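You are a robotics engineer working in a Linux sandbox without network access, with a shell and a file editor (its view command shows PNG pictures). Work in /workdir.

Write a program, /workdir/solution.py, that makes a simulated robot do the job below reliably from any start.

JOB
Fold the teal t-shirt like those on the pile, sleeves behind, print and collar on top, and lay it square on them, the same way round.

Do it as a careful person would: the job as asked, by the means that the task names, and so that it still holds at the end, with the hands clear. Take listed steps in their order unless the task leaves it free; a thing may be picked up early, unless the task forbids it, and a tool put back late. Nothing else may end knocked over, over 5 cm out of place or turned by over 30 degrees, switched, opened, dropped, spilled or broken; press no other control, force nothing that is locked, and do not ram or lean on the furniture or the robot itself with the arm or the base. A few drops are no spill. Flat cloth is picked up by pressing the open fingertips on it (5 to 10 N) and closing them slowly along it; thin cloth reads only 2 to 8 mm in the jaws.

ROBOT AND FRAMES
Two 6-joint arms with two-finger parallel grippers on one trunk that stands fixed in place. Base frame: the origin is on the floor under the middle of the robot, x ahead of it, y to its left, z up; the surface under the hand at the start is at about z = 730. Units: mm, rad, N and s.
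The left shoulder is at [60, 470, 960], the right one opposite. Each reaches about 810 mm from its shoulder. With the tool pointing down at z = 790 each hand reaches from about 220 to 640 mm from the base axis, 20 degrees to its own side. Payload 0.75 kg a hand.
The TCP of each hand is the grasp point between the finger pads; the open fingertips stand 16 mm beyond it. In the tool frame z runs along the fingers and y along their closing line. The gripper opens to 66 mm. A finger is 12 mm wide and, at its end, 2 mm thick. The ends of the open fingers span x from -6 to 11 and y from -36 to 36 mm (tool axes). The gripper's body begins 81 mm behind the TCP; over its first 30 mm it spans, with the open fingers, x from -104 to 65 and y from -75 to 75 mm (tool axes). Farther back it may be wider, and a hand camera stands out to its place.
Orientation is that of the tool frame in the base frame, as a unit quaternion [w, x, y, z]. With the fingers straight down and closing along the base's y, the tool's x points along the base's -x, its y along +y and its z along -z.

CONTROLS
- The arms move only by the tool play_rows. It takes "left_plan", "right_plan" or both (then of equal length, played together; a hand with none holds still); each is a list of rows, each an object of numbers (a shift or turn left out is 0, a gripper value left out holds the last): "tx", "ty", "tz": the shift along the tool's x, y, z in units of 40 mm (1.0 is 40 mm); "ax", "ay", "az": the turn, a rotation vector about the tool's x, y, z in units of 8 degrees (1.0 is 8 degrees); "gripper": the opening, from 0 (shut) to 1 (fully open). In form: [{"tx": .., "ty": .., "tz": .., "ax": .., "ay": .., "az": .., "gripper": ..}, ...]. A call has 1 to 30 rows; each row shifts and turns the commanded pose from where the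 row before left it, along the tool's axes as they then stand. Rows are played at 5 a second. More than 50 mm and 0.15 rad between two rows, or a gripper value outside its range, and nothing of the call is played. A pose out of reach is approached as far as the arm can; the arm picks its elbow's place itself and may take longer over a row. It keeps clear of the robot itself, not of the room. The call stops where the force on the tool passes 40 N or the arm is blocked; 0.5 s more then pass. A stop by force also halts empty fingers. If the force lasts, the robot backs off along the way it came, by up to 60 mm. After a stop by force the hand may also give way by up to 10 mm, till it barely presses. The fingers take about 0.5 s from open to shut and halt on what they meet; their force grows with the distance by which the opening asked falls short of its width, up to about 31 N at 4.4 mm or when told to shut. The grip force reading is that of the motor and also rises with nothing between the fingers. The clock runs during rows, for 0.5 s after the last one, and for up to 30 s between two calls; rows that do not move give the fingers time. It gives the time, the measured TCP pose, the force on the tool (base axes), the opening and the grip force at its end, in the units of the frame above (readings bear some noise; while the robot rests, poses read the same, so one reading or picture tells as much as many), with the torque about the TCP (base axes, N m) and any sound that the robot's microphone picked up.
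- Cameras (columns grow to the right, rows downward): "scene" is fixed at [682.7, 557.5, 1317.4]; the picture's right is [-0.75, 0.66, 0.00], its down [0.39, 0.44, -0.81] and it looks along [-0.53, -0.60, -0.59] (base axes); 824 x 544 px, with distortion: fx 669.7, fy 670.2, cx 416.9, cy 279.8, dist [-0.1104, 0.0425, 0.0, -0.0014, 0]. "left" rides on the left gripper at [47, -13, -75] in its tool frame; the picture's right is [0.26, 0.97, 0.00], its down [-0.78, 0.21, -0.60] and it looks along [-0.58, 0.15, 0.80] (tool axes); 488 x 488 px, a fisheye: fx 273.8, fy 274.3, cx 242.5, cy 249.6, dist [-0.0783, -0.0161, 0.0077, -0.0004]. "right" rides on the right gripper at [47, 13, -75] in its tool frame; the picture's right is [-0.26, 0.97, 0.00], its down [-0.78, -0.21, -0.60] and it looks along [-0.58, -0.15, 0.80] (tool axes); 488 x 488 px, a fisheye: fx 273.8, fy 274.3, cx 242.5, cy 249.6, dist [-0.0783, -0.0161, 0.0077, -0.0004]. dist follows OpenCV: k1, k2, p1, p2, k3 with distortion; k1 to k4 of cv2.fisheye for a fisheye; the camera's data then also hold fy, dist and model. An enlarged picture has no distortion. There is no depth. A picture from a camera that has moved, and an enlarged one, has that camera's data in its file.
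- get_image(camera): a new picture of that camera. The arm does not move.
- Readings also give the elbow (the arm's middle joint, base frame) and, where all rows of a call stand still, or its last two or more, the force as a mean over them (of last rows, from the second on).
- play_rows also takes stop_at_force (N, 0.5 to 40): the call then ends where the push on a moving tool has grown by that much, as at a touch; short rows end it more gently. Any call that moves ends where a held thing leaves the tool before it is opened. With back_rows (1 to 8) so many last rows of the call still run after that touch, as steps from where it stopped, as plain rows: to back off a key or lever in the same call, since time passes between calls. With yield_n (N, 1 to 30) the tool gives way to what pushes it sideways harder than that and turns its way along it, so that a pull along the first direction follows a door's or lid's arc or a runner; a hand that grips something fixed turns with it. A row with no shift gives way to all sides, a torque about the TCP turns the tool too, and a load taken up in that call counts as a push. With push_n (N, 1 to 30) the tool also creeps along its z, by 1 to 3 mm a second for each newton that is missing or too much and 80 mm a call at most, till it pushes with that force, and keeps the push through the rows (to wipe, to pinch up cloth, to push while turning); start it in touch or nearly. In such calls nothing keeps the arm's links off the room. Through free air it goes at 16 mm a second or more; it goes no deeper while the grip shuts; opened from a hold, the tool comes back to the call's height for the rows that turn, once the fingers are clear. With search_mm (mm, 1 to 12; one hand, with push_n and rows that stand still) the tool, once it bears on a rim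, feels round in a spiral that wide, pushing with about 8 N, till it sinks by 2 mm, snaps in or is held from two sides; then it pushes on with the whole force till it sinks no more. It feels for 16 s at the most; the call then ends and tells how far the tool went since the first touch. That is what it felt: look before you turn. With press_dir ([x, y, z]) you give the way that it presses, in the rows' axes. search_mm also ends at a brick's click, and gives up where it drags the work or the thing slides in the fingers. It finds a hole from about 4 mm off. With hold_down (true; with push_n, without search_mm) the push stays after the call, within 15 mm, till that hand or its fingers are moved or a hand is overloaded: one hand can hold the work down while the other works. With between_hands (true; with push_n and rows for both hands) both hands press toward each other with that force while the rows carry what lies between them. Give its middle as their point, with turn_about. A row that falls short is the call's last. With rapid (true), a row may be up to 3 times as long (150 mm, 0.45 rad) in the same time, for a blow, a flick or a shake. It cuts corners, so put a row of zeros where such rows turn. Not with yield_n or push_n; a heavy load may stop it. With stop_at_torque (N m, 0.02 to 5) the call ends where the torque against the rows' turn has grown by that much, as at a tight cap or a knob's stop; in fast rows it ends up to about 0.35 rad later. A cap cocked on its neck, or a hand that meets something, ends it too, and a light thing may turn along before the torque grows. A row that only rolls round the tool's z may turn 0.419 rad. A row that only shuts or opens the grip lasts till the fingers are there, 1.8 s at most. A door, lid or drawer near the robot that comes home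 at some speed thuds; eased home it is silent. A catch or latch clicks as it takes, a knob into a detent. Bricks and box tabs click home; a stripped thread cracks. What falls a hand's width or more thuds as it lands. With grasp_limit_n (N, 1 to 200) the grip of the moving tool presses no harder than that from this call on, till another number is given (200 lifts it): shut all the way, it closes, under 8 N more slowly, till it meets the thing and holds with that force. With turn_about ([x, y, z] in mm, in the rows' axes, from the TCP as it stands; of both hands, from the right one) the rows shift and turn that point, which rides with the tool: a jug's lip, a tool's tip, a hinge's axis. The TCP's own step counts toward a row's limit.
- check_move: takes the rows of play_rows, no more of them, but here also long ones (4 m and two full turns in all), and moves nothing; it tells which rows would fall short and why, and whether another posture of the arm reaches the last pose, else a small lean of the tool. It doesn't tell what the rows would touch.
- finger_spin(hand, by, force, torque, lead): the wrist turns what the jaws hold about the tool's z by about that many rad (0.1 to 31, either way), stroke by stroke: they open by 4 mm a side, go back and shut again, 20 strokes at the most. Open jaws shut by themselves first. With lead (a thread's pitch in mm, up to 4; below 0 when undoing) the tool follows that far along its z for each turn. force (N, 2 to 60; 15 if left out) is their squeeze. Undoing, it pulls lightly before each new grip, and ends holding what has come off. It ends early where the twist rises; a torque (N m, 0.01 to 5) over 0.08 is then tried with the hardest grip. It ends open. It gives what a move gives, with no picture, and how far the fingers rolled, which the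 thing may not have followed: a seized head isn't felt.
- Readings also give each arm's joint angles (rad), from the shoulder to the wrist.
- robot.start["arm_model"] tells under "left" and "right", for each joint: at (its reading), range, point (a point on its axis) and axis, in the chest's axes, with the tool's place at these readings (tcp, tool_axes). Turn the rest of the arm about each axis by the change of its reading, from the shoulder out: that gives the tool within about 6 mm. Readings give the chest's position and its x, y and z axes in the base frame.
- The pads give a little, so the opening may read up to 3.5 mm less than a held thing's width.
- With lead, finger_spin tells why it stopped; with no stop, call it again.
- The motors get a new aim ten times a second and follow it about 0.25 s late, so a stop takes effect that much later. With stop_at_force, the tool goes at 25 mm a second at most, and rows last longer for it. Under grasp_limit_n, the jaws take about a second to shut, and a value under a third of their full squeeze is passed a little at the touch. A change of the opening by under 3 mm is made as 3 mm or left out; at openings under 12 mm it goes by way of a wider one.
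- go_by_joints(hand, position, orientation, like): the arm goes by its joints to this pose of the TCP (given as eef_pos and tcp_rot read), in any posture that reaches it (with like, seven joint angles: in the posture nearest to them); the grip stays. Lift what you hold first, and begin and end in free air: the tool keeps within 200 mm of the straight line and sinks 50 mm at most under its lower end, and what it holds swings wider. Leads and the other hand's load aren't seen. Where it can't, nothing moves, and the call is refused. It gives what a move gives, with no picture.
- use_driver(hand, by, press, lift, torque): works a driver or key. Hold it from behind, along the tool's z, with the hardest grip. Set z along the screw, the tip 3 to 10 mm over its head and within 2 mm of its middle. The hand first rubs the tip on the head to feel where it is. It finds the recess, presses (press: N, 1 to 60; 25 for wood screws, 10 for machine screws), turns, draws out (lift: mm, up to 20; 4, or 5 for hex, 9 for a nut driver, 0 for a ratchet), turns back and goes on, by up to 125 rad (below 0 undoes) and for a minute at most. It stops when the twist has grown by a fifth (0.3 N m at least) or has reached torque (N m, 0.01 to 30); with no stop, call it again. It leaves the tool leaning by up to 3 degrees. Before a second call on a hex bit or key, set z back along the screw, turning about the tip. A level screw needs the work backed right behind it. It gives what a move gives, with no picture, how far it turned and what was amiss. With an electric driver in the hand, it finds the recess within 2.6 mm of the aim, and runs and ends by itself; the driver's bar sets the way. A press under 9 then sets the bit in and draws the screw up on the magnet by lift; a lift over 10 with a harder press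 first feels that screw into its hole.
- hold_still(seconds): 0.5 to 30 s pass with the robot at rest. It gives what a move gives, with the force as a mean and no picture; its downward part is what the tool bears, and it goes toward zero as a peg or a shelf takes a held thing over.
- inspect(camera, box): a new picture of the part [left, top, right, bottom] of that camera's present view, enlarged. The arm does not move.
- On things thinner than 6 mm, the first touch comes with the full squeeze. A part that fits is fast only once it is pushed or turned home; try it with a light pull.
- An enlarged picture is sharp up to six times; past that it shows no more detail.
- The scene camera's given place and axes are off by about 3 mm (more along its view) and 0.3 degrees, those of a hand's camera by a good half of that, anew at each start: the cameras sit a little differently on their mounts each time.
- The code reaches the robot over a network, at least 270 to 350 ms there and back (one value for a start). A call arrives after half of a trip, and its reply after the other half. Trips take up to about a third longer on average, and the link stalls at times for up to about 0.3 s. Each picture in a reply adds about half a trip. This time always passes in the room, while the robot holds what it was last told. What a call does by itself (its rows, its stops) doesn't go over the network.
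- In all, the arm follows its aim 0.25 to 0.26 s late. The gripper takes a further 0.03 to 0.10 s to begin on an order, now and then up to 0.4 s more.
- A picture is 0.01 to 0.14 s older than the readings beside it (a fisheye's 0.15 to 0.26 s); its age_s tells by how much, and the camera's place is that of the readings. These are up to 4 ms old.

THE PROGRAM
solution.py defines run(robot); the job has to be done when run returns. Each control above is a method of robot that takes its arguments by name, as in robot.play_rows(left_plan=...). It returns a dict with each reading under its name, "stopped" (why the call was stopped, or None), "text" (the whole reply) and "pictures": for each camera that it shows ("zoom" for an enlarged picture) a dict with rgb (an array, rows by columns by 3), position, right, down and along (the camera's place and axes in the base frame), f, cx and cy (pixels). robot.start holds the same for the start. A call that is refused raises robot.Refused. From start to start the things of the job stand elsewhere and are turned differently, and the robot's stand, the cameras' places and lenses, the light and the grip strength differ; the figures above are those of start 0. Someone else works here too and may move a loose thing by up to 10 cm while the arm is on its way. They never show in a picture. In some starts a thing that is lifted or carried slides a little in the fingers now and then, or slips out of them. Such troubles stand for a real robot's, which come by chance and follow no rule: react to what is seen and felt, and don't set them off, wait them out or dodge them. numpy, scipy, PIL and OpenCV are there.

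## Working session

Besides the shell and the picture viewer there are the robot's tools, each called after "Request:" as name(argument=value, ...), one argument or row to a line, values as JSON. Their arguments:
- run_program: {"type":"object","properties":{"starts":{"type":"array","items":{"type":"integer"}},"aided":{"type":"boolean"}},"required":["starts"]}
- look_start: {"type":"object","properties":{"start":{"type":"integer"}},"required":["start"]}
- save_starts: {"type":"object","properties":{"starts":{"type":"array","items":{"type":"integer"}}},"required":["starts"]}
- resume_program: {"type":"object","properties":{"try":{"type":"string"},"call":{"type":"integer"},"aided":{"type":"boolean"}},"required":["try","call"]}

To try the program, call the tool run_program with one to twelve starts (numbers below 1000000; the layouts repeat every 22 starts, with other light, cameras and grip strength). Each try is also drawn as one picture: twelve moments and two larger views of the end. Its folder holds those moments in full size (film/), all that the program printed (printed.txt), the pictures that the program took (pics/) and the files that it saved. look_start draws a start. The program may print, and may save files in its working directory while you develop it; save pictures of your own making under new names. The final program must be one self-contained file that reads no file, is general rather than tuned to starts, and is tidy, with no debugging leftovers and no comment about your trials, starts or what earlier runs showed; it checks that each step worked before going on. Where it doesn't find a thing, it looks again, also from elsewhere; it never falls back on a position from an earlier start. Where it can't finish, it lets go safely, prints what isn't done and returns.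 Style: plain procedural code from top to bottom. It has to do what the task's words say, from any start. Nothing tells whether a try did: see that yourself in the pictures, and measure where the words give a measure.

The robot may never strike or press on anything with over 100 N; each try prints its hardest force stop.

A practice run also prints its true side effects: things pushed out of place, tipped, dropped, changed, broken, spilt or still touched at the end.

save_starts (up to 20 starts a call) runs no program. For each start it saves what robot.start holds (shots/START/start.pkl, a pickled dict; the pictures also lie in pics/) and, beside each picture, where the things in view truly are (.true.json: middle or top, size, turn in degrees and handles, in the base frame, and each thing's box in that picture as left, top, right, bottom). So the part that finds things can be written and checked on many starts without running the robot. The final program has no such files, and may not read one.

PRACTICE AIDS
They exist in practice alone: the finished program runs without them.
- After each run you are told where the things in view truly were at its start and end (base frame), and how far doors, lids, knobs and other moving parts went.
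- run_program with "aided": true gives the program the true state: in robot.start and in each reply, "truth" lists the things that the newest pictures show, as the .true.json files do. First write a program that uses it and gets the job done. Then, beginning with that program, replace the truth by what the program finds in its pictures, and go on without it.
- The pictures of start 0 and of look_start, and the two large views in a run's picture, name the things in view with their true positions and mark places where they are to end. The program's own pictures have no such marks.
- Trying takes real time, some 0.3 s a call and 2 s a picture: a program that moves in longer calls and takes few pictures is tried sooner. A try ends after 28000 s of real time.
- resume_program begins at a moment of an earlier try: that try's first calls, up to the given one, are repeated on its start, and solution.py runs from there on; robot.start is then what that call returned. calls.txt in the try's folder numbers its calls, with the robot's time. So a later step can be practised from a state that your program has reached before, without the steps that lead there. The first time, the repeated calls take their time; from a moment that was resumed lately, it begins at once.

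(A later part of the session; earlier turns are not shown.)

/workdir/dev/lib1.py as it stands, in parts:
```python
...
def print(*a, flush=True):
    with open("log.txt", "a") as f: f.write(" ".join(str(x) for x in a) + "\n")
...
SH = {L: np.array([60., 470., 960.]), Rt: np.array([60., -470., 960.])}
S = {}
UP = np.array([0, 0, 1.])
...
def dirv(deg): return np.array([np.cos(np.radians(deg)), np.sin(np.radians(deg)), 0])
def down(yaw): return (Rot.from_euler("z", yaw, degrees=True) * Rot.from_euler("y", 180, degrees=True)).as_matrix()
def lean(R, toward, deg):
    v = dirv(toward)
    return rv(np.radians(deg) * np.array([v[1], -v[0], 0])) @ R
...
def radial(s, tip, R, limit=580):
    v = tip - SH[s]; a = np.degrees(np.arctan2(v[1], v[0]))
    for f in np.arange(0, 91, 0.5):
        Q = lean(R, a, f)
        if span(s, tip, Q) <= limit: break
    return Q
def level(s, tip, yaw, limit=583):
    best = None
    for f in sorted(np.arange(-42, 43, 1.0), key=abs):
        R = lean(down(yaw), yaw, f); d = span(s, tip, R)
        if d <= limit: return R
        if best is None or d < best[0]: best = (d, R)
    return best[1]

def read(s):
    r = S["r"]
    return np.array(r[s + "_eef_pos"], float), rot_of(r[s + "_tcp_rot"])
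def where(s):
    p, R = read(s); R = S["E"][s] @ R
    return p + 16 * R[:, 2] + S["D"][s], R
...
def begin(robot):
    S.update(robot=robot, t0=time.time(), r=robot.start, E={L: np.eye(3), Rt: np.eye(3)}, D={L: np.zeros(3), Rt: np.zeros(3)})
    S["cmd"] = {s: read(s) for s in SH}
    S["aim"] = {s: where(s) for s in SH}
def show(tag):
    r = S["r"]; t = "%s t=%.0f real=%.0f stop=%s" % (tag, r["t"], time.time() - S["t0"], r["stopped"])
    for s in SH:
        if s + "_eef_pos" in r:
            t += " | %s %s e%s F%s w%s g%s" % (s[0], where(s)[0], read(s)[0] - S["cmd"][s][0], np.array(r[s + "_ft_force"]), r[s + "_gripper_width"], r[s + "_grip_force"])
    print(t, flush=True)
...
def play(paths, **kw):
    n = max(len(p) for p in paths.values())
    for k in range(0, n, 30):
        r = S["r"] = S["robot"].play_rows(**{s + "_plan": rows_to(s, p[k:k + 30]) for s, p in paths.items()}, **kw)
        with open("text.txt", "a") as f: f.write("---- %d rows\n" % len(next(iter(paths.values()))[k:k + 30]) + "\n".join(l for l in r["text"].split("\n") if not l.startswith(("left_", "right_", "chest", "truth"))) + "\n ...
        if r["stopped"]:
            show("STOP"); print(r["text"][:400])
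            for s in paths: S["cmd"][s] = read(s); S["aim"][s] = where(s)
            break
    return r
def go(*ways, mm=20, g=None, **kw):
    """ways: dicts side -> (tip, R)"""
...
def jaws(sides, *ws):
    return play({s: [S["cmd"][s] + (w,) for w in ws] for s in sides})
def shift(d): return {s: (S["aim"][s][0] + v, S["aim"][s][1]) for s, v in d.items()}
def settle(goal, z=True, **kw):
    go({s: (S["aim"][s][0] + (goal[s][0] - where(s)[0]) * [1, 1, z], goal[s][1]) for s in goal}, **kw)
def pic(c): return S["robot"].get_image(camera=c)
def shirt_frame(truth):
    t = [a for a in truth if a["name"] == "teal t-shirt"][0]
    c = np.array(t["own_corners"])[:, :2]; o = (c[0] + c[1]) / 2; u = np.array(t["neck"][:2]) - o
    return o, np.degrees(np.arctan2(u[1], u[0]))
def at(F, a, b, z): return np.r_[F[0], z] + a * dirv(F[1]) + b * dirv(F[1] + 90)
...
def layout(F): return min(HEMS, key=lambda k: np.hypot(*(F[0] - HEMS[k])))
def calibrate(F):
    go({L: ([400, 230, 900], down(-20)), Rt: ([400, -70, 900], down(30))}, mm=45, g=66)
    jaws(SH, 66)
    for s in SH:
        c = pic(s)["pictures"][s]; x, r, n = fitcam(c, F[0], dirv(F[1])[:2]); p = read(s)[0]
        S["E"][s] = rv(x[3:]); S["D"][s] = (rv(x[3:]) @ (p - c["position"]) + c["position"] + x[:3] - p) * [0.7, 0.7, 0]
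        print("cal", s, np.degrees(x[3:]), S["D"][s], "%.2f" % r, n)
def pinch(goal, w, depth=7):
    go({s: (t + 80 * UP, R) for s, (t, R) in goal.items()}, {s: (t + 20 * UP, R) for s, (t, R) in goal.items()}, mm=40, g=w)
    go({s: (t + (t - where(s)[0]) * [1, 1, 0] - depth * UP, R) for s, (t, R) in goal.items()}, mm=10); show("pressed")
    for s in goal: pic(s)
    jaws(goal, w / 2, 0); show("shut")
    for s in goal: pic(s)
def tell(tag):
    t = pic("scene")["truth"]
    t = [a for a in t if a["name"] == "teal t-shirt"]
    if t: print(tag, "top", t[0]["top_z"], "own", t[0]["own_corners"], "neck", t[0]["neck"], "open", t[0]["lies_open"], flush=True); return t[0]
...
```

Request:
run_program(
  starts=[7,1,3,5,9,11,12,13,15,18,21],
  aided=true,
)

```text
start 7: the program ran to its end; ended at 10 s after 14 calls; force stops 0; side effects: none; picture: runs/010_start7/film.png
truly, at the start (base frame, mm): teal t-shirt middle [437.0, 138.0, 732.0], its own corners (two of the hem, then the upper outer ends) [[201.0, -23.0, 732.0], [210.0, 310.0, 732.0], [559.0, 387.0, 733.0], [545.0, -117.0, 733.0]], the middle of its top edge [640.0, 133.0, 732.0], 100% lying open; folded teal t-shirt middle [404.0, -375.0, 761.0], turned -82.0 degrees; folded teal t-shirt middle [418.0, -377.0, 740.0], turned -85.0 degrees
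truly, at the end (base frame, mm): teal t-shirt middle [437.0, 138.0, 732.0], its own corners (two of the hem, then the upper outer ends) [[201.0, -23.0, 732.0], [210.0, 310.0, 732.0], [559.0, 387.0, 733.0], [545.0, -117.0, 733.0]], the middle of its top edge [640.0, 133.0, 732.0], 100% lying open; folded teal t-shirt middle [404.0, -375.0, 761.0], turned -82.0 degrees; folded teal t-shirt middle [418.0, -377.0, 740.0], turned -85.0 degrees

start 1: the program ran to its end; ended at 106 s after 65 calls; force stops 2, the hardest at 40 N; side effects: none; picture: runs/010_start1/film.png
truly, at the start (base frame, mm): teal t-shirt middle [442.0, 139.0, 732.0], its own corners (two of the hem, then the upper outer ends) [[248.0, -70.0, 732.0], [182.0, 257.0, 732.0], [504.0, 409.0, 733.0], [604.0, -85.0, 733.0]], the middle of its top edge [641.0, 179.0, 732.0], 100% lying open; folded teal t-shirt middle [386.0, -346.0, 761.0], turned -75.0 degrees; folded teal t-shirt middle [400.0, -345.0, 740.0], turned -78.0 degrees
truly, at the end (base frame, mm): teal t-shirt middle [423.0, 144.0, 734.0], its own corners (two of the hem, then the upper outer ends) [[248.0, -63.0, 733.0], [197.0, 225.0, 742.0], [472.0, 411.0, 735.0], [573.0, -70.0, 732.0]], the middle of its top edge [604.0, 188.0, 732.0], 91% lying open; folded teal t-shirt middle [386.0, -346.0, 761.0], turned -75.0 degrees; folded teal t-shirt middle [400.0, -345.0, 740.0], turned -78.0 degrees

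start 3: the program ran to its end; ended at 73 s after 65 calls; force stops 2, the hardest at 40 N; side effects: none; picture: runs/010_start3/film.png
truly, at the start (base frame, mm): teal t-shirt middle [459.0, 137.0, 732.0], its own corners (two of the hem, then the upper outer ends) [[206.0, 5.0, 732.0], [254.0, 335.0, 732.0], [609.0, 371.0, 733.0], [537.0, -129.0, 733.0]], the middle of its top edge [660.0, 108.0, 732.0], 100% lying open
truly, at the end (base frame, mm): teal t-shirt middle [459.0, 137.0, 732.0], its own corners (two of the hem, then the upper outer ends) [[206.0, 5.0, 732.0], [254.0, 335.0, 732.0], [609.0, 371.0, 733.0], [537.0, -129.0, 733.0]], the middle of its top edge [660.0, 108.0, 732.0], 100% lying open; folded teal t-shirt middle [484.0, -367.0, 761.0], turned -97.0 degrees; folded teal t-shirt middle [493.0, -382.0, 740.0], turned -100.0 degrees

start 5: the program ran to its end; ended at 74 s after 65 calls; force stops 2, the hardest at 40 N; side effects: none; picture: runs/010_start5/film.png
truly, at the start (base frame, mm): teal t-shirt middle [450.0, 81.0, 732.0], its own corners (two of the hem, then the upper outer ends) [[196.0, -49.0, 732.0], [246.0, 281.0, 732.0], [602.0, 313.0, 733.0], [525.0, -186.0, 733.0]], the middle of its top edge [651.0, 50.0, 732.0], 100% lying open; folded teal t-shirt middle [332.0, -309.0, 761.0], turned -104.0 degrees; folded teal t-shirt middle [339.0, -321.0, 740.0], turned -107.0 degrees
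truly, at the end (base frame, mm): teal t-shirt middle [450.0, 81.0, 732.0], its own corners (two of the hem, then the upper outer ends) [[196.0, -49.0, 732.0], [246.0, 281.0, 732.0], [602.0, 313.0, 732.0], [525.0, -186.0, 733.0]], the middle of its top edge [651.0, 50.0, 732.0], 100% lying open; folded teal t-shirt middle [332.0, -309.0, 761.0], turned -104.0 degrees; folded teal t-shirt middle [339.0, -321.0, 740.0], turned -107.0 degrees

start 9: the program ran to its end; ended at 104 s after 65 calls; force stops 2, the hardest at 40 N; side effects: none; picture: runs/010_start9/film.png
truly, at the start (base frame, mm): teal t-shirt middle [475.0, 129.0, 732.0], its own corners (two of the hem, then the upper outer ends) [[267.0, -67.0, 732.0], [224.0, 264.0, 732.0], [556.0, 394.0, 733.0], [622.0, -106.0, 733.0]], the middle of its top edge [676.0, 155.0, 732.0], 100% lying open; folded teal t-shirt middle [436.0, -325.0, 761.0], turned -78.0 degrees; folded teal t-shirt middle [450.0, -324.0, 740.0], turned -81.0 degrees
truly, at the end (base frame, mm): teal t-shirt middle [463.0, 140.0, 734.0], its own corners (two of the hem, then the upper outer ends) [[266.0, -56.0, 732.0], [226.0, 274.0, 732.0], [523.0, 400.0, 737.0], [609.0, -87.0, 731.0]], the middle of its top edge [648.0, 170.0, 732.0], 98% lying open; folded teal t-shirt middle [436.0, -325.0, 761.0], turned -78.0 degrees; folded teal t-shirt middle [450.0, -324.0, 740.0], turned -81.0 degrees

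start 11: the program ran to its end; ended at 79 s after 65 calls; force stops 1, the hardest at 40 N; side effects: none; picture: runs/010_start11/film.png
truly, at the start (base frame, mm): teal t-shirt middle [501.0, 135.0, 732.0], its own corners (two of the hem, then the upper outer ends) [[248.0, 4.0, 732.0], [296.0, 334.0, 732.0], [652.0, 368.0, 733.0], [577.0, -131.0, 732.0]], the middle of its top edge [702.0, 105.0, 732.0], 100% lying open; folded teal t-shirt middle [501.0, -345.0, 761.0], turned -88.0 degrees; folded teal t-shirt middle [512.0, -352.0, 740.0], turned -91.0 degrees
truly, at the end (base frame, mm): teal t-shirt middle [502.0, 139.0, 733.0], its own corners (two of the hem, then the upper outer ends) [[253.0, 3.0, 732.0], [299.0, 333.0, 732.0], [653.0, 352.0, 731.0], [591.0, -116.0, 732.0]], the middle of its top edge [697.0, 127.0, 732.0], 100% lying open; folded teal t-shirt middle [501.0, -345.0, 761.0], turned -88.0 degrees; folded teal t-shirt middle [512.0, -352.0, 740.0], turned -91.0 degrees

start 12: the program ran to its end; ended at 91 s after 65 calls; force stops 1, the hardest at 42 N; side effects: none; picture: runs/010_start12/film.png
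truly, at the start (base frame, mm): teal t-shirt middle [456.0, 154.0, 732.0], its own corners (two of the hem, then the upper outer ends) [[250.0, -44.0, 732.0], [203.0, 286.0, 732.0], [534.0, 420.0, 733.0], [605.0, -80.0, 733.0]], the middle of its top edge [657.0, 182.0, 732.0], 100% lying open; folded teal t-shirt middle [384.0, -312.0, 761.0], turned -115.0 degrees; folded teal t-shirt middle [389.0, -318.0, 740.0], turned -118.0 degrees
truly, at the end (base frame, mm): teal t-shirt middle [435.0, 176.0, 733.0], its own corners (two of the hem, then the upper outer ends) [[243.0, -27.0, 732.0], [209.0, 305.0, 732.0], [482.0, 441.0, 735.0], [586.0, -41.0, 736.0]], the middle of its top edge [618.0, 217.0, 732.0], 96% lying open; folded teal t-shirt middle [384.0, -312.0, 761.0], turned -115.0 degrees; folded teal t-shirt middle [389.0, -318.0, 740.0], turned -118.0 degrees

start 13: the program ran to its end; ended at 90 s after 65 calls; force stops 2, the hardest at 40 N; side effects: none; picture: runs/010_start13/film.png
truly, at the start (base frame, mm): teal t-shirt middle [452.0, 151.0, 732.0], its own corners (two of the hem, then the upper outer ends) [[242.0, -42.0, 732.0], [202.0, 289.0, 732.0], [536.0, 415.0, 733.0], [596.0, -86.0, 733.0]], the middle of its top edge [653.0, 175.0, 732.0], 100% lying open; folded teal t-shirt middle [436.0, -301.0, 761.0], turned -75.0 degrees; folded teal t-shirt middle [449.0, -300.0, 740.0], turned -77.0 degrees
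truly, at the end (base frame, mm): teal t-shirt middle [450.0, 146.0, 733.0], its own corners (two of the hem, then the upper outer ends) [[250.0, -48.0, 732.0], [206.0, 282.0, 732.0], [528.0, 407.0, 740.0], [587.0, -86.0, 733.0]], the middle of its top edge [635.0, 169.0, 732.0], 99% lying open; folded teal t-shirt middle [436.0, -301.0, 761.0], turned -75.0 degrees; folded teal t-shirt middle [449.0, -300.0, 740.0], turned -77.0 degrees

start 15: the program ran to its end; ended at 87 s after 65 calls; force stops 1, the hardest at 43 N; side effects: none; picture: runs/010_start15/film.png
truly, at the start (base frame, mm): teal t-shirt middle [456.0, 175.0, 732.0], its own corners (two of the hem, then the upper outer ends) [[221.0, 14.0, 732.0], [228.0, 347.0, 732.0], [577.0, 425.0, 733.0], [565.0, -80.0, 733.0]], the middle of its top edge [659.0, 170.0, 732.0], 100% lying open; folded teal t-shirt middle [395.0, -294.0, 761.0], turned -100.0 degrees; folded teal t-shirt middle [403.0, -309.0, 740.0], turned -102.0 degrees
truly, at the end (base frame, mm): teal t-shirt middle [445.0, 184.0, 734.0], its own corners (two of the hem, then the upper outer ends) [[256.0, 15.0, 732.0], [270.0, 344.0, 732.0], [538.0, 437.0, 732.0], [559.0, -63.0, 732.0]], the middle of its top edge [635.0, 193.0, 732.0], 92% lying open; folded teal t-shirt middle [395.0, -294.0, 761.0], turned -100.0 degrees; folded teal t-shirt middle [403.0, -309.0, 740.0], turned -102.0 degrees

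start 18: the program ran to its end; ended at 85 s after 65 calls; force stops 1, the hardest at 40 N; side effects: none; picture: runs/010_start18/film.png
truly, at the start (base frame, mm): teal t-shirt middle [481.0, 158.0, 732.0], its own corners (two of the hem, then the upper outer ends) [[254.0, -14.0, 732.0], [245.0, 319.0, 732.0], [589.0, 413.0, 733.0], [603.0, -91.0, 733.0]], the middle of its top edge [684.0, 163.0, 732.0], 100% lying open; folded teal t-shirt middle [417.0, -379.0, 761.0], turned -78.0 degrees
truly, at the end (base frame, mm): teal t-shirt middle [461.0, 172.0, 733.0], its own corners (two of the hem, then the upper outer ends) [[242.0, 10.0, 732.0], [271.0, 325.0, 742.0], [545.0, 428.0, 732.0], [589.0, -71.0, 732.0]], the middle of its top edge [655.0, 188.0, 732.0], 97% lying open; folded teal t-shirt middle [417.0, -379.0, 761.0], turned -78.0 degrees

start 21: the program ran to its end; ended at 105 s after 65 calls; force stops 2, the hardest at 40 N; side effects: none; picture: runs/010_start21/film.png
truly, at the start (base frame, mm): teal t-shirt middle [498.0, 131.0, 732.0], its own corners (two of the hem, then the upper outer ends) [[273.0, -43.0, 732.0], [261.0, 290.0, 732.0], [604.0, 387.0, 733.0], [622.0, -117.0, 733.0]], the middle of its top edge [701.0, 138.0, 732.0], 100% lying open
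truly, at the end (base frame, mm): teal t-shirt middle [491.0, 123.0, 733.0], its own corners (two of the hem, then the upper outer ends) [[271.0, -50.0, 732.0], [267.0, 283.0, 734.0], [585.0, 377.0, 736.0], [604.0, -120.0, 735.0]], the middle of its top edge [681.0, 132.0, 732.0], 100% lying open; folded teal t-shirt middle [532.0, -352.0, 761.0], turned -97.0 degrees; folded teal t-shirt middle [541.0, -367.0, 740.0], turned -100.0 degrees
```

```bash
cd /workdir; cat runs/010_start7/log.txt | cut -c1-330 | grep -v "^left_\|^right_\|^chest\|^truth" | head -60; cat runs/010*/log.txt | grep RES | sort -k7,7 -k9,9n | sed 's/np.float64//g'
```

```text
CHECK 0 0 left hand would fall short: row 10, 11, 12, 13, 14, 15, 16, 17 (row 10: the arm would meet the robot's body; short by 8.0 mm and 0.0 rad; no clear posture reaches the last pose from here)
CHECK 0 15 left hand would fall short: row 13, 14, 15, 16, 17 (row 13: the arm would meet the robot's body; short by 11.0 mm and 0.0 rad; no clear posture reaches the last pose from here)
CHECK 0 30 left hand would fall short: row 16, 17 (row 16: the arm would meet the robot's body; short by 11.0 mm and 0.0 rad; no clear posture reaches the last pose from here; it does with the tool turned by [0.0, 0.262, 0.0] rad about the base axes)
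CHECK -90 0 left hand would fall short: row 9, 10, 11, 12, 13, 14, 15, 16, 17 (row 9: the arm would meet the robot's body; short by 10.0 mm and 0.0 rad; no clear posture reaches the last pose from here)
CHECK -90 15 left hand would fall short: row 11, 12, 13, 14, 15, 16, 17 (row 11: the arm would meet the robot's body; short by 5.0 mm and 0.0 rad; no clear posture reaches the last pose from here)
CHECK -90 30 left hand would fall short: row 14, 15, 16, 17 (row 14: the arm would meet the robot's body; short by 12.0 mm and 0.0 rad; no clear posture reaches the last pose from here)
CHECK 180 0 left hand would fall short: row 2, 3, 4, 5, 6, 7, 8, 9, 10, 11, 12, 13, 14, 15, 16, 17 (row 2: joint 6 at its end (1 is at the shoulder); short by 1.0 mm and 0.803 rad; no clear posture reaches the last pose from here)
CHECK 180 15 left hand would fall short: row 2, 3, 4, 5, 6, 7, 8, 9, 10, 11, 12, 13, 14, 15, 16, 17 (row 2: joint 6 at its end (1 is at the shoulder); short by 2.0 mm and 0.768 rad; no clear posture reaches the last pose from here)
CHECK 180 30 left hand would fall short: row 2, 3, 4, 5, 6, 7, 8, 9, 10, 11, 12, 13, 14, 15, 16, 17 (row 2: joint 6 at its end (1 is at the shoulder); short by 3.0 mm and 0.75 rad; no clear posture reaches the last pose from here; it does with the tool turned by [-0.314, 0.384, 0.175] rad about the base axes)
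CHECK 90 0 left hand would fall short: row 9, 10, 11, 12, 13, 14, 15, 16, 17 (row 9: the arm would meet the robot's body; short by 10.0 mm and 0.0 rad; no clear posture reaches the last pose from here)
CHECK 90 15 left hand would fall short: row 11, 12, 13, 14, 15, 16, 17 (row 11: the arm would meet the robot's body; short by 5.0 mm and 0.0 rad; no clear posture reaches the last pose from here)
CHECK 90 30 left hand would fall short: row 14, 15, 16, 17 (row 14: the arm would meet the robot's body; short by 12.0 mm and 0.0 rad; no clear posture reaches the last pose from here)
t: 9.7
left hand out of reach, approached as far as the arm can: row 9 (row 9: the arm would meet the robot's body; short by 8.0 mm and 0.0 rad)
left joints allow a turn about the tool's z of: [0.175, -0.175]
near t=10 real=11 stop=None | l [219.4 197.5 753.3] e[ 4.2 -2.4 13.3] F[-0.1 -2.7  6. ] w66.0 g0.1 | r [347.7 -64.9 944.3] e[ 0.2 -0.5 -1.3] F[3.4 4.  0.9] w66.0 g0.1
RES 11 (110, 100, 90) w 34 d 6 n 6 f [13.7, 9.9] dt 2.2 shut [27.8, 28.3] up [27.9, 28.3] g [0.1, 0.0] 740.0
RES 11 (310, 230, 31) w 34 d 6 n 6 f [4.4, 4.9] dt 3.4 shut [0.0, 0.0] up [0.0, 0.0] g [25.7, 25.9] 754.0
RES 12 (190, 160, 0) w 34 d 6 n 3 f [12.2, 4.8] dt 7.9 shut [2.4, 0.0] up [2.1, 0.0] g [14.4, 25.9] 772.0
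RES 15 (190, 160, 0) w 34 d 6 n 3 f [6.3, 1.4] dt 2.8 shut [0.0, 0.0] up [0.0, 0.0] g [23.5, 22.9] 765.0
RES 3 (310, 230, 31) w 34 d 6 n 3 f [5.7, 4.0] dt 2.7 shut [0.0, 0.0] up [0.0, 0.0] g [26.3, 25.7] 739.0
RES 3 (330, 94, 0) w 34 d 6 n 6 f [4.4, 3.5] dt 3.4 shut [0.0, 0.0] up [0.0, 0.0] g [26.1, 25.5] 739.0
RES 5 (310, 230, 31) w 34 d 6 n 3 f [3.8, 4.7] dt 2.6 shut [0.0, 0.0] up [0.0, 0.0] g [21.7, 21.5] 738.0
RES 9 (330, 94, 0) w 34 d 6 n 3 f [5.1, 4.1] dt 2.7 shut [0.0, 0.0] up [0.0, 0.0] g [22.9, 22.8] 738.0
RES 1 (310, 230, 31) w 34 d 12 n 3 f [10.3, 7.5] dt 7.9 shut [4.6, 3.8] up [4.6, 3.8] g [6.6, 5.3] 772.0
RES 13 (310, 230, 31) w 34 d 12 n 6 f [5.1, 6.4] dt 5.0 shut [3.1, 2.0] up [3.1, 2.0] g [30.1, 30.3] 768.0
RES 21 (110, 100, 90) w 34 d 12 n 3 f [-6.4, -2.6] dt 2.7 shut [0.0, 0.0] up [0.0, 0.0] g [21.8, 22.1] 738.0
RES 12 (110, 100, 90) w 44 d 6 n 6 f [5.2, -0.1] dt 4.7 shut [3.1, 0.0] up [3.1, 0.0] g [33.4, 26.2] 783.0
RES 12 (310, 230, 31) w 44 d 6 n 1 f [14.3, 10.5] dt 3.5 shut [3.1, 2.8] up [2.8, 2.8] g [32.7, 32.9] 770.0
RES 18 (190, 160, 0) w 44 d 6 n 6 f [5.8, 1.0] dt 3.1 shut [0.0, 0.0] up [0.0, 0.0] g [25.6, 25.7] 765.0
RES 21 (190, 160, 0) w 44 d 6 n 1 f [4.6, 5.0] dt 2.9 shut [0.0, 0.0] up [0.0, 0.0] g [22.0, 22.6] 744.0
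RES 21 (330, 94, 0) w 44 d 6 n 6 f [5.1, 4.2] dt 9.3 shut [0.0, 1.7] up [0.0, 1.5] g [21.6, 23.0] 758.0
RES 5 (190, 160, 0) w 44 d 6 n 6 f [4.1, 4.9] dt 3.1 shut [0.0, 0.0] up [0.0, 0.0] g [22.1, 22.3] 738.0
RES 1 (110, 100, 90) w 44 d 12 n 6 f [-8.8, -3.6] dt 3.5 shut [0.0, 0.0] up [0.0, 0.0] g [17.9, 17.2] 739.0
RES 11 (330, 94, 0) w 44 d 12 n 3 f [4.9, 3.1] dt 7.6 shut [4.2, 0.0] up [4.2, 0.0] g [4.0, 23.3] 766.0
RES 15 (310, 230, 31) w 44 d 12 n 1 f [4.4, 4.0] dt 2.9 shut [0.0, 0.0] up [0.0, 0.0] g [23.6, 23.1] 765.0
RES 21 (310, 230, 31) w 44 d 12 n 6 f [4.1, 5.2] dt 13.6 shut [3.1, 2.9] up [3.1, 2.7] g [27.7, 28.4] 771.0
RES 9 (110, 100, 90) w 44 d 12 n 6 f [-7.0, -3.5] dt 3.4 shut [0.0, 0.0] up [0.0, 0.0] g [22.2, 23.1] 738.0
RES 1 (330, 94, 0) w 56 d 6 n 1 f [5.5, 4.1] dt 7.0 shut [0.0, 0.0] up [0.0, 0.0] g [17.5, 13.0] 738.0
RES 11 (190, 160, 0) w 56 d 6 n 3 f [4.3, 5.0] dt 2.8 shut [0.0, 0.0] up [0.0, 0.0] g [24.9, 25.6] 754.0
RES 12 (330, 94, 0) w 56 d 6 n 1 f [12.7, 9.5] dt 7.0 shut [4.9, 3.8] up [4.5, 3.8] g [4.9, 33.3] 769.0
RES 13 (190, 160, 0) w 56 d 6 n 1 f [5.0, 4.6] dt 2.3 shut [0.0, 0.0] up [0.0, 0.0] g [17.5, 23.5] 737.0
RES 13 (330, 94, 0) w 56 d 6 n 6 f [4.0, 3.6] dt 13.1 shut [0.0, 0.0] up [0.0, 0.0] g [23.6, 5.4] 737.0
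RES 15 (330, 94, 0) w 56 d 6 n 3 f [2.2, 4.1] dt 3.2 shut [0.0, 0.0] up [0.0, 0.0] g [23.8, 22.4] 765.0
RES 18 (110, 100, 90) w 56 d 6 n 1 f [2.8, 0.4] dt 6.2 shut [3.3, 0.0] up [3.3, 0.0] g [33.2, 26.2] 791.0
RES 3 (110, 100, 90) w 56 d 6 n 1 f [-8.0, -3.0] dt 2.2 shut [0.0, 0.0] up [0.0, 0.0] g [25.7, 23.6] 739.0
RES 5 (330, 94, 0) w 56 d 6 n 3 f [4.7, 4.3] dt 2.5 shut [0.0, 0.0] up [0.0, 0.0] g [22.5, 21.7] 738.0
RES 1 (190, 160, 0) w 56 d 12 n 1 f [9.3, 5.9] dt 3.9 shut [3.4, 3.4] up [3.4, 3.4] g [23.4, 22.9] 784.0
RES 13 (110, 100, 90) w 56 d 12 n 6 f [-9.9, -2.2] dt 4.5 shut [0.0, 0.0] up [0.0, 0.0] g [23.5, 23.2] 738.0
RES 15 (110, 100, 90) w 56 d 12 n 6 f [6.6, 0.1] dt 8.8 shut [7.6, 3.3] up [7.3, 3.3] g [2.6, 30.2] 786.0
RES 18 (310, 230, 31) w 56 d 12 n 3 f [5.1, 3.8] dt 2.6 shut [0.0, 0.0] up [0.0, 0.0] g [26.0, 25.5] 765.0
RES 18 (330, 94, 0) w 56 d 12 n 1 f [5.6, 4.5] dt 2.1 shut [0.0, 0.0] up [0.0, 0.0] g [17.4, 19.6] 765.0
RES 3 (190, 160, 0) w 56 d 12 n 1 f [5.0, 3.7] dt 2.1 shut [0.0, 0.0] up [0.0, 0.0] g [22.8, 18.1] 739.0
RES 5 (110, 100, 90) w 56 d 12 n 1 f [-7.3, -3.7] dt 2.3 shut [0.0, 0.0] up [0.0, 0.0] g [21.7, 22.0] 738.0
RES 9 (190, 160, 0) w 56 d 12 n 3 f [4.6, 4.7] dt 12.5 shut [3.6, 0.3] up [3.6, 0.0] g [21.9, 0.0] 774.0
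RES 9 (310, 230, 31) w 56 d 12 n 6 f [5.0, 7.3] dt 8.3 shut [3.1, 3.1] up [3.1, 3.1] g [20.7, 14.1] 771.0
```

```bash
cd /workdir; grep -v "^left_\|^right_\|^t:\|^$" runs/010_start5/log.txt | cut -c1-260 | head -30; grep -v "^t:\|allow a turn" runs/010_start5/text.txt | cut -c1-300 | head -30
```

```text
cal left [-2.2  1.8  1.4] [-1.2  6.   0. ] 0.58 669
cal right [ 0.8 -2.5 -1. ] [2.  0.2 0. ] 0.38 525
STOP t=8 real=8 stop=stopped in row 13 (right hand): the force on the tool passed its limit at 40 N (the readings are from after the stop) (hand on the other arm); the commanded pose is now the measured one | l [360.2 223.3 815.3] e[15.5 24.6 65.3] F[-4.2  5.4
STOP t=10 real=11 stop=stopped in row 9 (right hand): the force on the tool passed its limit at 40 N (the readings are from after the stop) (hand on the other arm); the commanded pose is now the measured one | l [364.8 225.5 755.1] e[35.4 51.9 37.1] F[-0.8  0.
pressed t=10 real=11 stop=stopped in row 9 (right hand): the force on the tool passed its limit at 40 N (the readings are from after the stop) (hand on the other arm); the commanded pose is now the measured one | l [364.8 225.5 755.1] e[0. 0. 0.] F[-0.8  0.  -
shut t=12 real=15 stop=None | l [365.1 225.3 755.6] e[ 0.3 -0.2  0.5] F[ 2.7 -2.5 -7.4] w0.0 g21.0 | r [333.  -18.6 759.8] e[ 0.3 -0.4  0.4] F[ 3.1  5.9 -4.4] w0.0 g21.7
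up t=15 real=19 stop=None | l [363.8 227.4 796.3] e[-0.9  1.7 -3.8] F[-1.5  1.6 -8. ] w0.0 g21.7 | r [329.9 -23.6 794.9] e[-2.6 -5.1 -9.5] F[-2.3 -3.9 -8.4] w0.0 g22.0
up top 738.0 own [[196.0, -49.0, 732.0], [246.0, 281.0, 732.0], [602.0, 313.0, 733.0], [525.0, -186.0, 733.0]] neck [651.0, 50.0, 732.0] open 1.0
RES 5 (110, 100, 90) w 56 d 12 n 1 f [-7.3, -3.7] dt 2.3 shut [0.0, 0.0] up [0.0, 0.0] g [21.7, 22.0] 738.0
after top 738.0 own [[196.0, -49.0, 732.0], [246.0, 281.0, 732.0], [602.0, 313.0, 733.0], [525.0, -186.0, 733.0]] neck [651.0, 50.0, 732.0] open 1.0
pressed t=26 real=31 stop=None | l [562.2 158.3 741.2] e[ 4.5 -3.4 17.2] F[ 5.1 -3.7  4.7] w56.0 g0.0 | r [406.2  -6.3 742.3] e[ 3.9  5.  18.3] F[4.2 7.4 4.3] w56.0 g0.1
shut t=28 real=38 stop=None | l [561.  159.6 737.8] e[ 3.4 -2.2 13.8] F[-17.7  11.    3. ] w0.0 g22.6 | r [406.1  -7.5 740.3] e[ 3.8  3.9 16.3] F[-3.6 -3.   4.3] w0.0 g21.7
up t=31 real=46 stop=None | l [553.8 164.4 757. ] e[ -3.2   2.3 -12. ] F[-3.1 -0.1 -6.4] w0.0 g22.5 | r [400.1 -15.5 757.1] e[ -1.7  -3.5 -11.9] F[ 4.1  6.1 -8.1] w0.0 g21.7
up top 738.0 own [[196.0, -49.0, 732.0], [246.0, 281.0, 732.0], [602.0, 313.0, 733.0], [525.0, -186.0, 733.0]] neck [651.0, 50.0, 732.0] open 1.0
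RES 5 (330, 94, 0) w 56 d 6 n 3 f [4.7, 4.3] dt 2.5 shut [0.0, 0.0] up [0.0, 0.0] g [22.5, 21.7] 738.0
after top 738.0 own [[196.0, -49.0, 732.0], [246.0, 281.0, 732.0], [602.0, 313.0, 733.0], [525.0, -186.0, 733.0]] neck [651.0, 50.0, 732.0] open 1.0
pressed t=40 real=62 stop=None | l [431.2 222.5 738.7] e[ 6.6 -4.4 14.7] F[ 3.  -0.9  4.1] w44.0 g0.0 | r [260.2 -30.  741.3] e[ 8.1  6.3 17.3] F[2.4 3.4 4.9] w44.0 g0.1
shut t=44 real=70 stop=None | l [429.7 222.3 737.4] e[ 5.1 -4.6 13.4] F[ 0.1 -1.   4. ] w0.0 g22.1 | r [258.6 -31.3 738.8] e[ 6.5  5.1 14.8] F[0.3 0.3 4.2] w0.0 g22.2
up t=46 real=76 stop=None | l [424.1 227.1 765.7] e[-0.1 -0.1 -3.3] F[ 5.2 -3.3 -7.7] w0.0 g22.1 | r [253.9 -38.8 763.5] e[ 2.1 -1.9 -5.5] F[ 4.   7.3 -7.6] w0.0 g22.3
up top 738.0 own [[196.0, -49.0, 732.0], [246.0, 281.0, 732.0], [602.0, 313.0, 732.0], [525.0, -186.0, 733.0]] neck [651.0, 50.0, 732.0] open 1.0
RES 5 (190, 160, 0) w 44 d 6 n 6 f [4.1, 4.9] dt 3.1 shut [0.0, 0.0] up [0.0, 0.0] g [22.1, 22.3] 738.0
after top 738.0 own [[196.0, -49.0, 732.0], [246.0, 281.0, 732.0], [602.0, 313.0, 732.0], [525.0, -186.0, 733.0]] neck [651.0, 50.0, 732.0] open 1.0
pressed t=57 real=92 stop=None | l [562.1 277.8 740.9] e[ 4.7 -5.4 16.9] F[ 4.1 -2.7  3.8] w34.0 g0.1 | r [ 496.9 -140.4  741. ] e[ 3.7  5.6 17. ] F[5.2 4.3 4.7] w34.0 g0.0
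shut t=59 real=99 stop=None | l [562.3 278.5 738.8] e[ 4.8 -4.7 14.8] F[-1.3 -0.2  3.2] w0.0 g21.7 | r [ 496.7 -141.1  738.5] e[ 3.5  4.9 14.5] F[3.8 3.8 3.8] w0.0 g22.1
up t=62 real=105 stop=None | l [554.8 282.3 761. ] e[-2.1 -1.1 -8. ] F[ 9.5 -4.3 -7.5] w0.0 g21.7 | r [ 489.7 -146.5  761. ] e[-3.  -0.2 -8. ] F[12.6  9.6 -8.5] w0.0 g21.5
up top 738.0 own [[196.0, -49.0, 732.0], [246.0, 281.0, 732.0], [602.0, 313.0, 732.0], [525.0, -186.0, 733.0]] neck [651.0, 50.0, 732.0] open 1.0
RES 5 (310, 230, 31) w 34 d 6 n 3 f [3.8, 4.7] dt 2.6 shut [0.0, 0.0] up [0.0, 0.0] g [21.7, 21.5] 738.0
after top 738.0 own [[196.0, -49.0, 732.0], [246.0, 281.0, 732.0], [602.0, 313.0, 732.0], [525.0, -186.0, 733.0]] neck [651.0, 50.0, 732.0] open 1.0
park top 738.0 own [[196.0, -49.0, 732.0], [246.0, 281.0, 732.0], [602.0, 313.0, 732.0], [525.0, -186.0, 733.0]] neck [651.0, 50.0, 732.0] open 1.0
---- 5 rows
---- 1 rows
---- 14 rows
stops so far: 1, the hardest at 40 N
stopped in row 13 (right hand): the force on the tool passed its limit at 40 N (the readings are from after the stop) (hand on the other arm); the commanded pose is now the measured one
---- 12 rows
stops so far: 2, the hardest at 40 N
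stopped in row 9 (right hand): the force on the tool passed its limit at 40 N (the readings are from after the stop) (hand on the other arm); the commanded pose is now the measured one
---- 1 rows
stops so far: 2, the hardest at 40 N
---- 3 rows
stops so far: 2, the hardest at 40 N
---- 3 rows
stops so far: 2, the hardest at 40 N
---- 2 rows
stops so far: 2, the hardest at 40 N
---- 3 rows
stops so far: 2, the hardest at 40 N
---- 15 rows
stops so far: 2, the hardest at 40 N
---- 3 rows
stops so far: 2, the hardest at 40 N
---- 3 rows
stops so far: 2, the hardest at 40 N
---- 3 rows
stops so far: 2, the hardest at 40 N
---- 3 rows
stops so far: 2, the hardest at 40 N
---- 2 rows
stops so far: 2, the hardest at 40 N
```

```bash
cd /workdir/dev; python3 - <<'E'
s=open('lib1.py').read()
i=s.index('def pinch('); j=s.index('def tell(')
s=s[:i]+'''def press(sides, want=9.0):
    todo = list(sides)
    for k in range(7):
        todo = [s for s in todo if S["r"][s + "_ft_force"][2] < want]
        if not todo: break
        z = {s: where(s)[0][2] for s in todo}
        go(shift({s: -3.5 * UP for s in todo}))
    show("pressed %d" % k)
def pinch(goal, w, depth=3, look=True):
    go({s: (t + 80 * UP, R) for s, (t, R) in goal.items()}, {s: (t + 22 * UP, R) for s, (t, R) in goal.items()}, mm=40, g=w)
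    go({s: (t + (t - where(s)[0]) * [1, 1, 0] - depth * UP, R) for s, (t, R) in goal.items()}, mm=10); press(goal)
    if look:
        for s in goal: pic(s)
    jaws(goal, w / 2, 0); show("shut")
    if look:
        for s in goal: pic(s)
    if any(S["r"][s + "_gripper_width"] < 1 for s in goal):
        print("MISS"); raise Miss()
class Miss(Exception): pass
def base_lean(s, tip, yaw):
    """level fingers that keep off the base plate"""
    R = level(s, tip, yaw)
    need = (255 - tip[0]) / 1.8
    if need > 0: R = lean(down(yaw), yaw + 180, min(need, 38))
    return R
def run(robot):
    begin(robot)
    try: job(robot)
    except Miss: pass
'''+s[j:]
s=s.replace('''        if r["stopped"]:
            show("STOP")''','''        if "out of reach" in r["text"]: print("SHORT", [l for l in r["text"].split("\\n") if "out of reach" in l])
        if r["stopped"]:
            show("STOP")''').replace('''; print(r["text"][:400])''','')
open('lib1.py','w').write(s)
E
cat > e7.py <<'E'

def own(F, t):
    d = t - np.r_[F[0], 0]
    return d @ dirv(F[1]), d @ dirv(F[1] + 90)

def flip(F, w, X=245, Y=283):
    G = {L: (35, -160 + w / 2), Rt: (315, -(228 - w / 2))}
    P = {s: at(F, *G[s], 730) for s in G}
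    pinch({s: (P[s], base_lean(s, P[s], F[1])) for s in G}, w)
    G = {s: own(F, where(s)[0]) for s in G}
    B = {s: G[s][1] + w / 2 for s in G}
    def pose(p, yaw, c, phi=90, z0=738, tilt=0):
        """p: where the line b=c meets a=175"""
        out = {}
        for s in G:
            l = c - B[s]
            t = np.r_[p, z0] + (G[s][0] - 175) * dirv(yaw) + l * np.cos(np.radians(phi)) * dirv(yaw - 90) + l * np.sin(np.radians(phi)) * UP
            out[s] = (t, radial(s, t, lean(down(yaw), yaw - 90, tilt)))
        return out
    p0 = at(F, 175, -130, 0)[:2]; p1 = np.array([max(p0[0], 420), 70])
    go({s: (S["aim"][s][0] + 40 * UP, S["aim"][s][1]) for s in G}, pose(p0 * 0.7 + p1 * 0.3, F[1], 0), pose(p1, F[1], 262), mm=25); show("hung"); tell("hung")
    p2 = np.array([540, Y - 175])
    go(*[pose(p1 + (p2 - p1) * f, F[1] + (-90 - F[1]) * f, 262) for f in np.linspace(0, 1, 8)[1:]], mm=25); show("turned"); tell("turned")
    p3 = np.array([X, Y - 175])
    mid = pose(p3, -90, 94)
    go(pose(p3 + [40, 0], -90, 94), mid); settle(mid); show("mid"); tell("mid")
    end = pose(p3, -90, 94, 180, 742, 20)
    go({s: (end[s][0] * 0.5 + mid[s][0] * 0.5 + [10, 0, 10], mid[s][1]) for s in G}, end, mm=15); settle(end); show("flipped"); tell("flipped")
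    jaws(G, 20)
    go(shift({s: np.array([30, 0, 12.]) for s in G}), shift({s: np.array([35, 0, 70.]) for s in G}), mm=12)

def look(tag):
    go({L: ([400, 260, 950], down(-90)), Rt: ([400, -100, 950], down(90 if tag == "x" else -60))}, mm=45, g=66); jaws(SH, 66)
    for s in SH: pic(s)
    t = tell(tag)
    return t

def faceup(t):
    c = np.array(t["own_corners"], float)[:, :2]; n = np.array(t["neck"][:2], float)
    h = c[np.argsort(-c[:, 1])[:2]]; h = h[np.argmax(h[:, 0])]
    d = n - h; yaw = np.degrees(np.arctan2(d[1], d[0])) + np.degrees(np.arctan2(150, 434.5))
    return (n - 434.5 * dirv(yaw)[:2], yaw)

def under(F, w):
    G = {L: 35, Rt: 385}
    P = {s: at(F, G[s], 94, 732) for s in G}
    pinch({s: (P[s], level(s, P[s], F[1])) for s in G}, w)
    P = {s: where(s)[0] * [1, 1, 0] for s in G}; n = dirv(F[1] + 90)
    def pose(d, h, tilt=0): return {s: (P[s] + d * n + (736 + h) * UP, radial(s, P[s] + d * n + (736 + h) * UP, lean(down(F[1]), F[1] - 90, tilt))) for s in G}
    go(pose(-15, 30), pose(-130, 150), pose(-140, 160), mm=15); show("raised"); tell("raised")
    end = pose(-w / 2 + 15, 12, 30)
    go(pose(-65, 85, 10), end, mm=15); settle(end); show("under"); tell("under")
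    jaws(G, 16)
    go(shift({s: 25 * n + 12 * UP for s in G}), shift({s: 35 * n + 70 * UP for s in G}), mm=12)

def carry(F, pile, w):
    t = at(F, 215, 0, 733)
    go({L: ([330, 400, 1000], down(-45))}, mm=45)
    pinch({Rt: (t, level(Rt, t, F[1] + 90))}, w)
    R0 = down(F[1] + 90); t = where(Rt)[0]
    go({Rt: (t + 30 * UP, S["aim"][Rt][1])}, {Rt: (t + 100 * UP, radial(Rt, t + 100 * UP, R0))}, mm=12); tell("tent")
    go({Rt: (t + 290 * UP, radial(Rt, t + 290 * UP, R0))}, mm=15); show("lifted"); tell("lifted")
    c = np.r_[pile["centre"][:2], 0]; y = pile["yaw"] + 90; u = dirv(y)
    R1 = down(y + 90)
    a = c + 135 * u + 1000 * UP
    go({Rt: (a + 20 * UP, radial(Rt, a + 20 * UP, R1))}, mm=20); show("over"); tell("over")
    b = c - 92 * u + 790 * UP
    go({Rt: (a - 15 * u - 15 * UP, radial(Rt, a, R1))}, {Rt: ((a + b) / 2 - 10 * u + 5 * UP, lean(R1, y, 15))}, mm=12); tell("half")
    end = {Rt: (b, lean(R1, y, 30))}
    go(end, mm=12); settle(end); show("down"); tell("down")
    jaws([Rt], 25)
    go(shift({Rt: -20 * u + 25 * UP}), shift({Rt: -25 * u + 120 * UP}), mm=12)
    go({Rt: (c + [0, 0, 950], down(0))}, g=66); jaws([Rt], 66); pic(Rt); tell("end")

def job(robot):
    F = shirt_frame(robot.start["truth"]); k = layout(F)
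    pile = robot.start["truth"][1]
    calibrate(F)
    flip(F, 40)
    F = faceup(look("look1")); print("frame", F)
    under(F, 44)
    t = look("look2")
    n = np.array(t["neck"][:2], float); F = (n - 434.5 * dirv(F[1])[:2], F[1])
    carry(F, pile, 60 if k % 2 else 44)
E
cat lib1.py e7.py > ../solution.py
```

```text
(no output)
```

Request:
run_program(
  starts=[0,7,9,13,15,12],
  aided=true,
)

```text
start 0: the program ran to its end; ended at 94 s after 66 calls; force stops 2, the hardest at 40 N; side effects: none; picture: runs/011_start0/film.png
truly, at the start (base frame, mm): teal t-shirt middle [442.0, 136.0, 732.0], its own corners (two of the hem, then the upper outer ends) [[184.0, 13.0, 732.0], [244.0, 341.0, 732.0], [600.0, 364.0, 733.0], [510.0, -133.0, 733.0]], the middle of its top edge [642.0, 100.0, 732.0], 100% lying open; folded teal t-shirt middle [444.0, -310.0, 761.0], turned -88.0 degrees; folded teal t-shirt middle [455.0, -317.0, 740.0], turned -91.0 degrees
truly, at the end (base frame, mm): teal t-shirt middle [388.0, 60.0, 739.0], its own corners (two of the hem, then the upper outer ends) [[470.0, 274.0, 752.0], [378.0, 281.0, 732.0], [467.0, -31.0, 747.0], [488.0, -54.0, 757.0]], the middle of its top edge [310.0, -53.0, 761.0], 52% lying open; folded teal t-shirt middle [444.0, -310.0, 761.0], turned -88.0 degrees; folded teal t-shirt middle [455.0, -317.0, 740.0], turned -91.0 degrees

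start 7: the program ran to its end; ended at 97 s after 64 calls; force stops 3, the hardest at 40 N; side effects: none; picture: runs/011_start7/film.png
truly, at the start (base frame, mm): teal t-shirt middle [437.0, 138.0, 732.0], its own corners (two of the hem, then the upper outer ends) [[201.0, -23.0, 732.0], [210.0, 310.0, 732.0], [559.0, 387.0, 733.0], [545.0, -117.0, 733.0]], the middle of its top edge [640.0, 133.0, 732.0], 100% lying open; folded teal t-shirt middle [404.0, -375.0, 761.0], turned -82.0 degrees; folded teal t-shirt middle [418.0, -377.0, 740.0], turned -85.0 degrees
truly, at the end (base frame, mm): teal t-shirt middle [368.0, 33.0, 748.0], its own corners (two of the hem, then the upper outer ends) [[464.0, 147.0, 741.0], [370.0, 231.0, 739.0], [380.0, -30.0, 738.0], [413.0, -9.0, 731.0]], the middle of its top edge [365.0, -104.0, 739.0], 34% lying open

start 9: the program ran to its end; ended at 93 s after 64 calls; force stops 2, the hardest at 40 N; side effects: none; picture: runs/011_start9/film.png
truly, at the start (base frame, mm): teal t-shirt middle [475.0, 129.0, 732.0], its own corners (two of the hem, then the upper outer ends) [[267.0, -67.0, 732.0], [224.0, 264.0, 732.0], [556.0, 394.0, 733.0], [622.0, -106.0, 733.0]], the middle of its top edge [676.0, 155.0, 732.0], 100% lying open; folded teal t-shirt middle [436.0, -325.0, 761.0], turned -78.0 degrees; folded teal t-shirt middle [450.0, -324.0, 740.0], turned -81.0 degrees
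truly, at the end (base frame, mm): teal t-shirt middle [370.0, 53.0, 747.0], its own corners (two of the hem, then the upper outer ends) [[477.0, 152.0, 739.0], [395.0, 253.0, 732.0], [468.0, -33.0, 738.0], [398.0, 47.0, 732.0]], the middle of its top edge [351.0, -27.0, 745.0], 31% lying open; folded teal t-shirt middle [436.0, -325.0, 761.0], turned -78.0 degrees; folded teal t-shirt middle [450.0, -324.0, 740.0], turned -81.0 degrees

start 13: the program ran to its end; ended at 64 s after 38 calls; force stops 1, the hardest at 61 N; side effects: tee is still touched; picture: runs/011_start13/film.png
truly, at the start (base frame, mm): teal t-shirt middle [452.0, 151.0, 732.0], its own corners (two of the hem, then the upper outer ends) [[242.0, -42.0, 732.0], [202.0, 289.0, 732.0], [536.0, 415.0, 733.0], [596.0, -86.0, 733.0]], the middle of its top edge [653.0, 175.0, 732.0], 100% lying open; folded teal t-shirt middle [436.0, -301.0, 761.0], turned -75.0 degrees; folded teal t-shirt middle [449.0, -300.0, 740.0], turned -77.0 degrees
truly, at the end (base frame, mm): teal t-shirt middle [405.0, 48.0, 740.0], its own corners (two of the hem, then the upper outer ends) [[441.0, 270.0, 736.0], [348.0, 241.0, 732.0], [505.0, -78.0, 740.0], [501.0, -55.0, 755.0]], the middle of its top edge [353.0, -19.0, 744.0], 46% lying open; folded teal t-shirt middle [436.0, -301.0, 761.0], turned -75.0 degrees; folded teal t-shirt middle [449.0, -300.0, 740.0], turned -77.0 degrees

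start 15: the program ran to its end; ended at 71 s after 38 calls; force stops 1, the hardest at 40 N; side effects: tee is still touched; picture: runs/011_start15/film.png
truly, at the start (base frame, mm): teal t-shirt middle [456.0, 175.0, 732.0], its own corners (two of the hem, then the upper outer ends) [[221.0, 14.0, 732.0], [228.0, 347.0, 732.0], [577.0, 425.0, 733.0], [565.0, -80.0, 733.0]], the middle of its top edge [659.0, 170.0, 732.0], 100% lying open; folded teal t-shirt middle [395.0, -294.0, 761.0], turned -100.0 degrees; folded teal t-shirt middle [403.0, -309.0, 740.0], turned -102.0 degrees
truly, at the end (base frame, mm): teal t-shirt middle [406.0, 72.0, 738.0], its own corners (two of the hem, then the upper outer ends) [[477.0, 281.0, 746.0], [339.0, 305.0, 733.0], [527.0, -3.0, 731.0], [498.0, -26.0, 748.0]], the middle of its top edge [362.0, -71.0, 744.0], 50% lying open; folded teal t-shirt middle [395.0, -294.0, 761.0], turned -100.0 degrees; folded teal t-shirt middle [403.0, -309.0, 740.0], turned -102.0 degrees

start 12: the program ran to its end; ended at 70 s after 38 calls; force stops 1, the hardest at 40 N; side effects: tee is still touched; picture: runs/011_start12/film.png
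truly, at the start (base frame, mm): teal t-shirt middle [456.0, 154.0, 732.0], its own corners (two of the hem, then the upper outer ends) [[250.0, -44.0, 732.0], [203.0, 286.0, 732.0], [534.0, 420.0, 733.0], [605.0, -80.0, 733.0]], the middle of its top edge [657.0, 182.0, 732.0], 100% lying open; folded teal t-shirt middle [384.0, -312.0, 761.0], turned -115.0 degrees; folded teal t-shirt middle [389.0, -318.0, 740.0], turned -118.0 degrees
truly, at the end (base frame, mm): teal t-shirt middle [404.0, 79.0, 740.0], its own corners (two of the hem, then the upper outer ends) [[510.0, 287.0, 743.0], [373.0, 291.0, 732.0], [484.0, -37.0, 732.0], [485.0, -40.0, 757.0]], the middle of its top edge [351.0, -25.0, 758.0], 49% lying open; folded teal t-shirt middle [384.0, -312.0, 761.0], turned -115.0 degrees; folded teal t-shirt middle [389.0, -318.0, 740.0], turned -118.0 degrees
```

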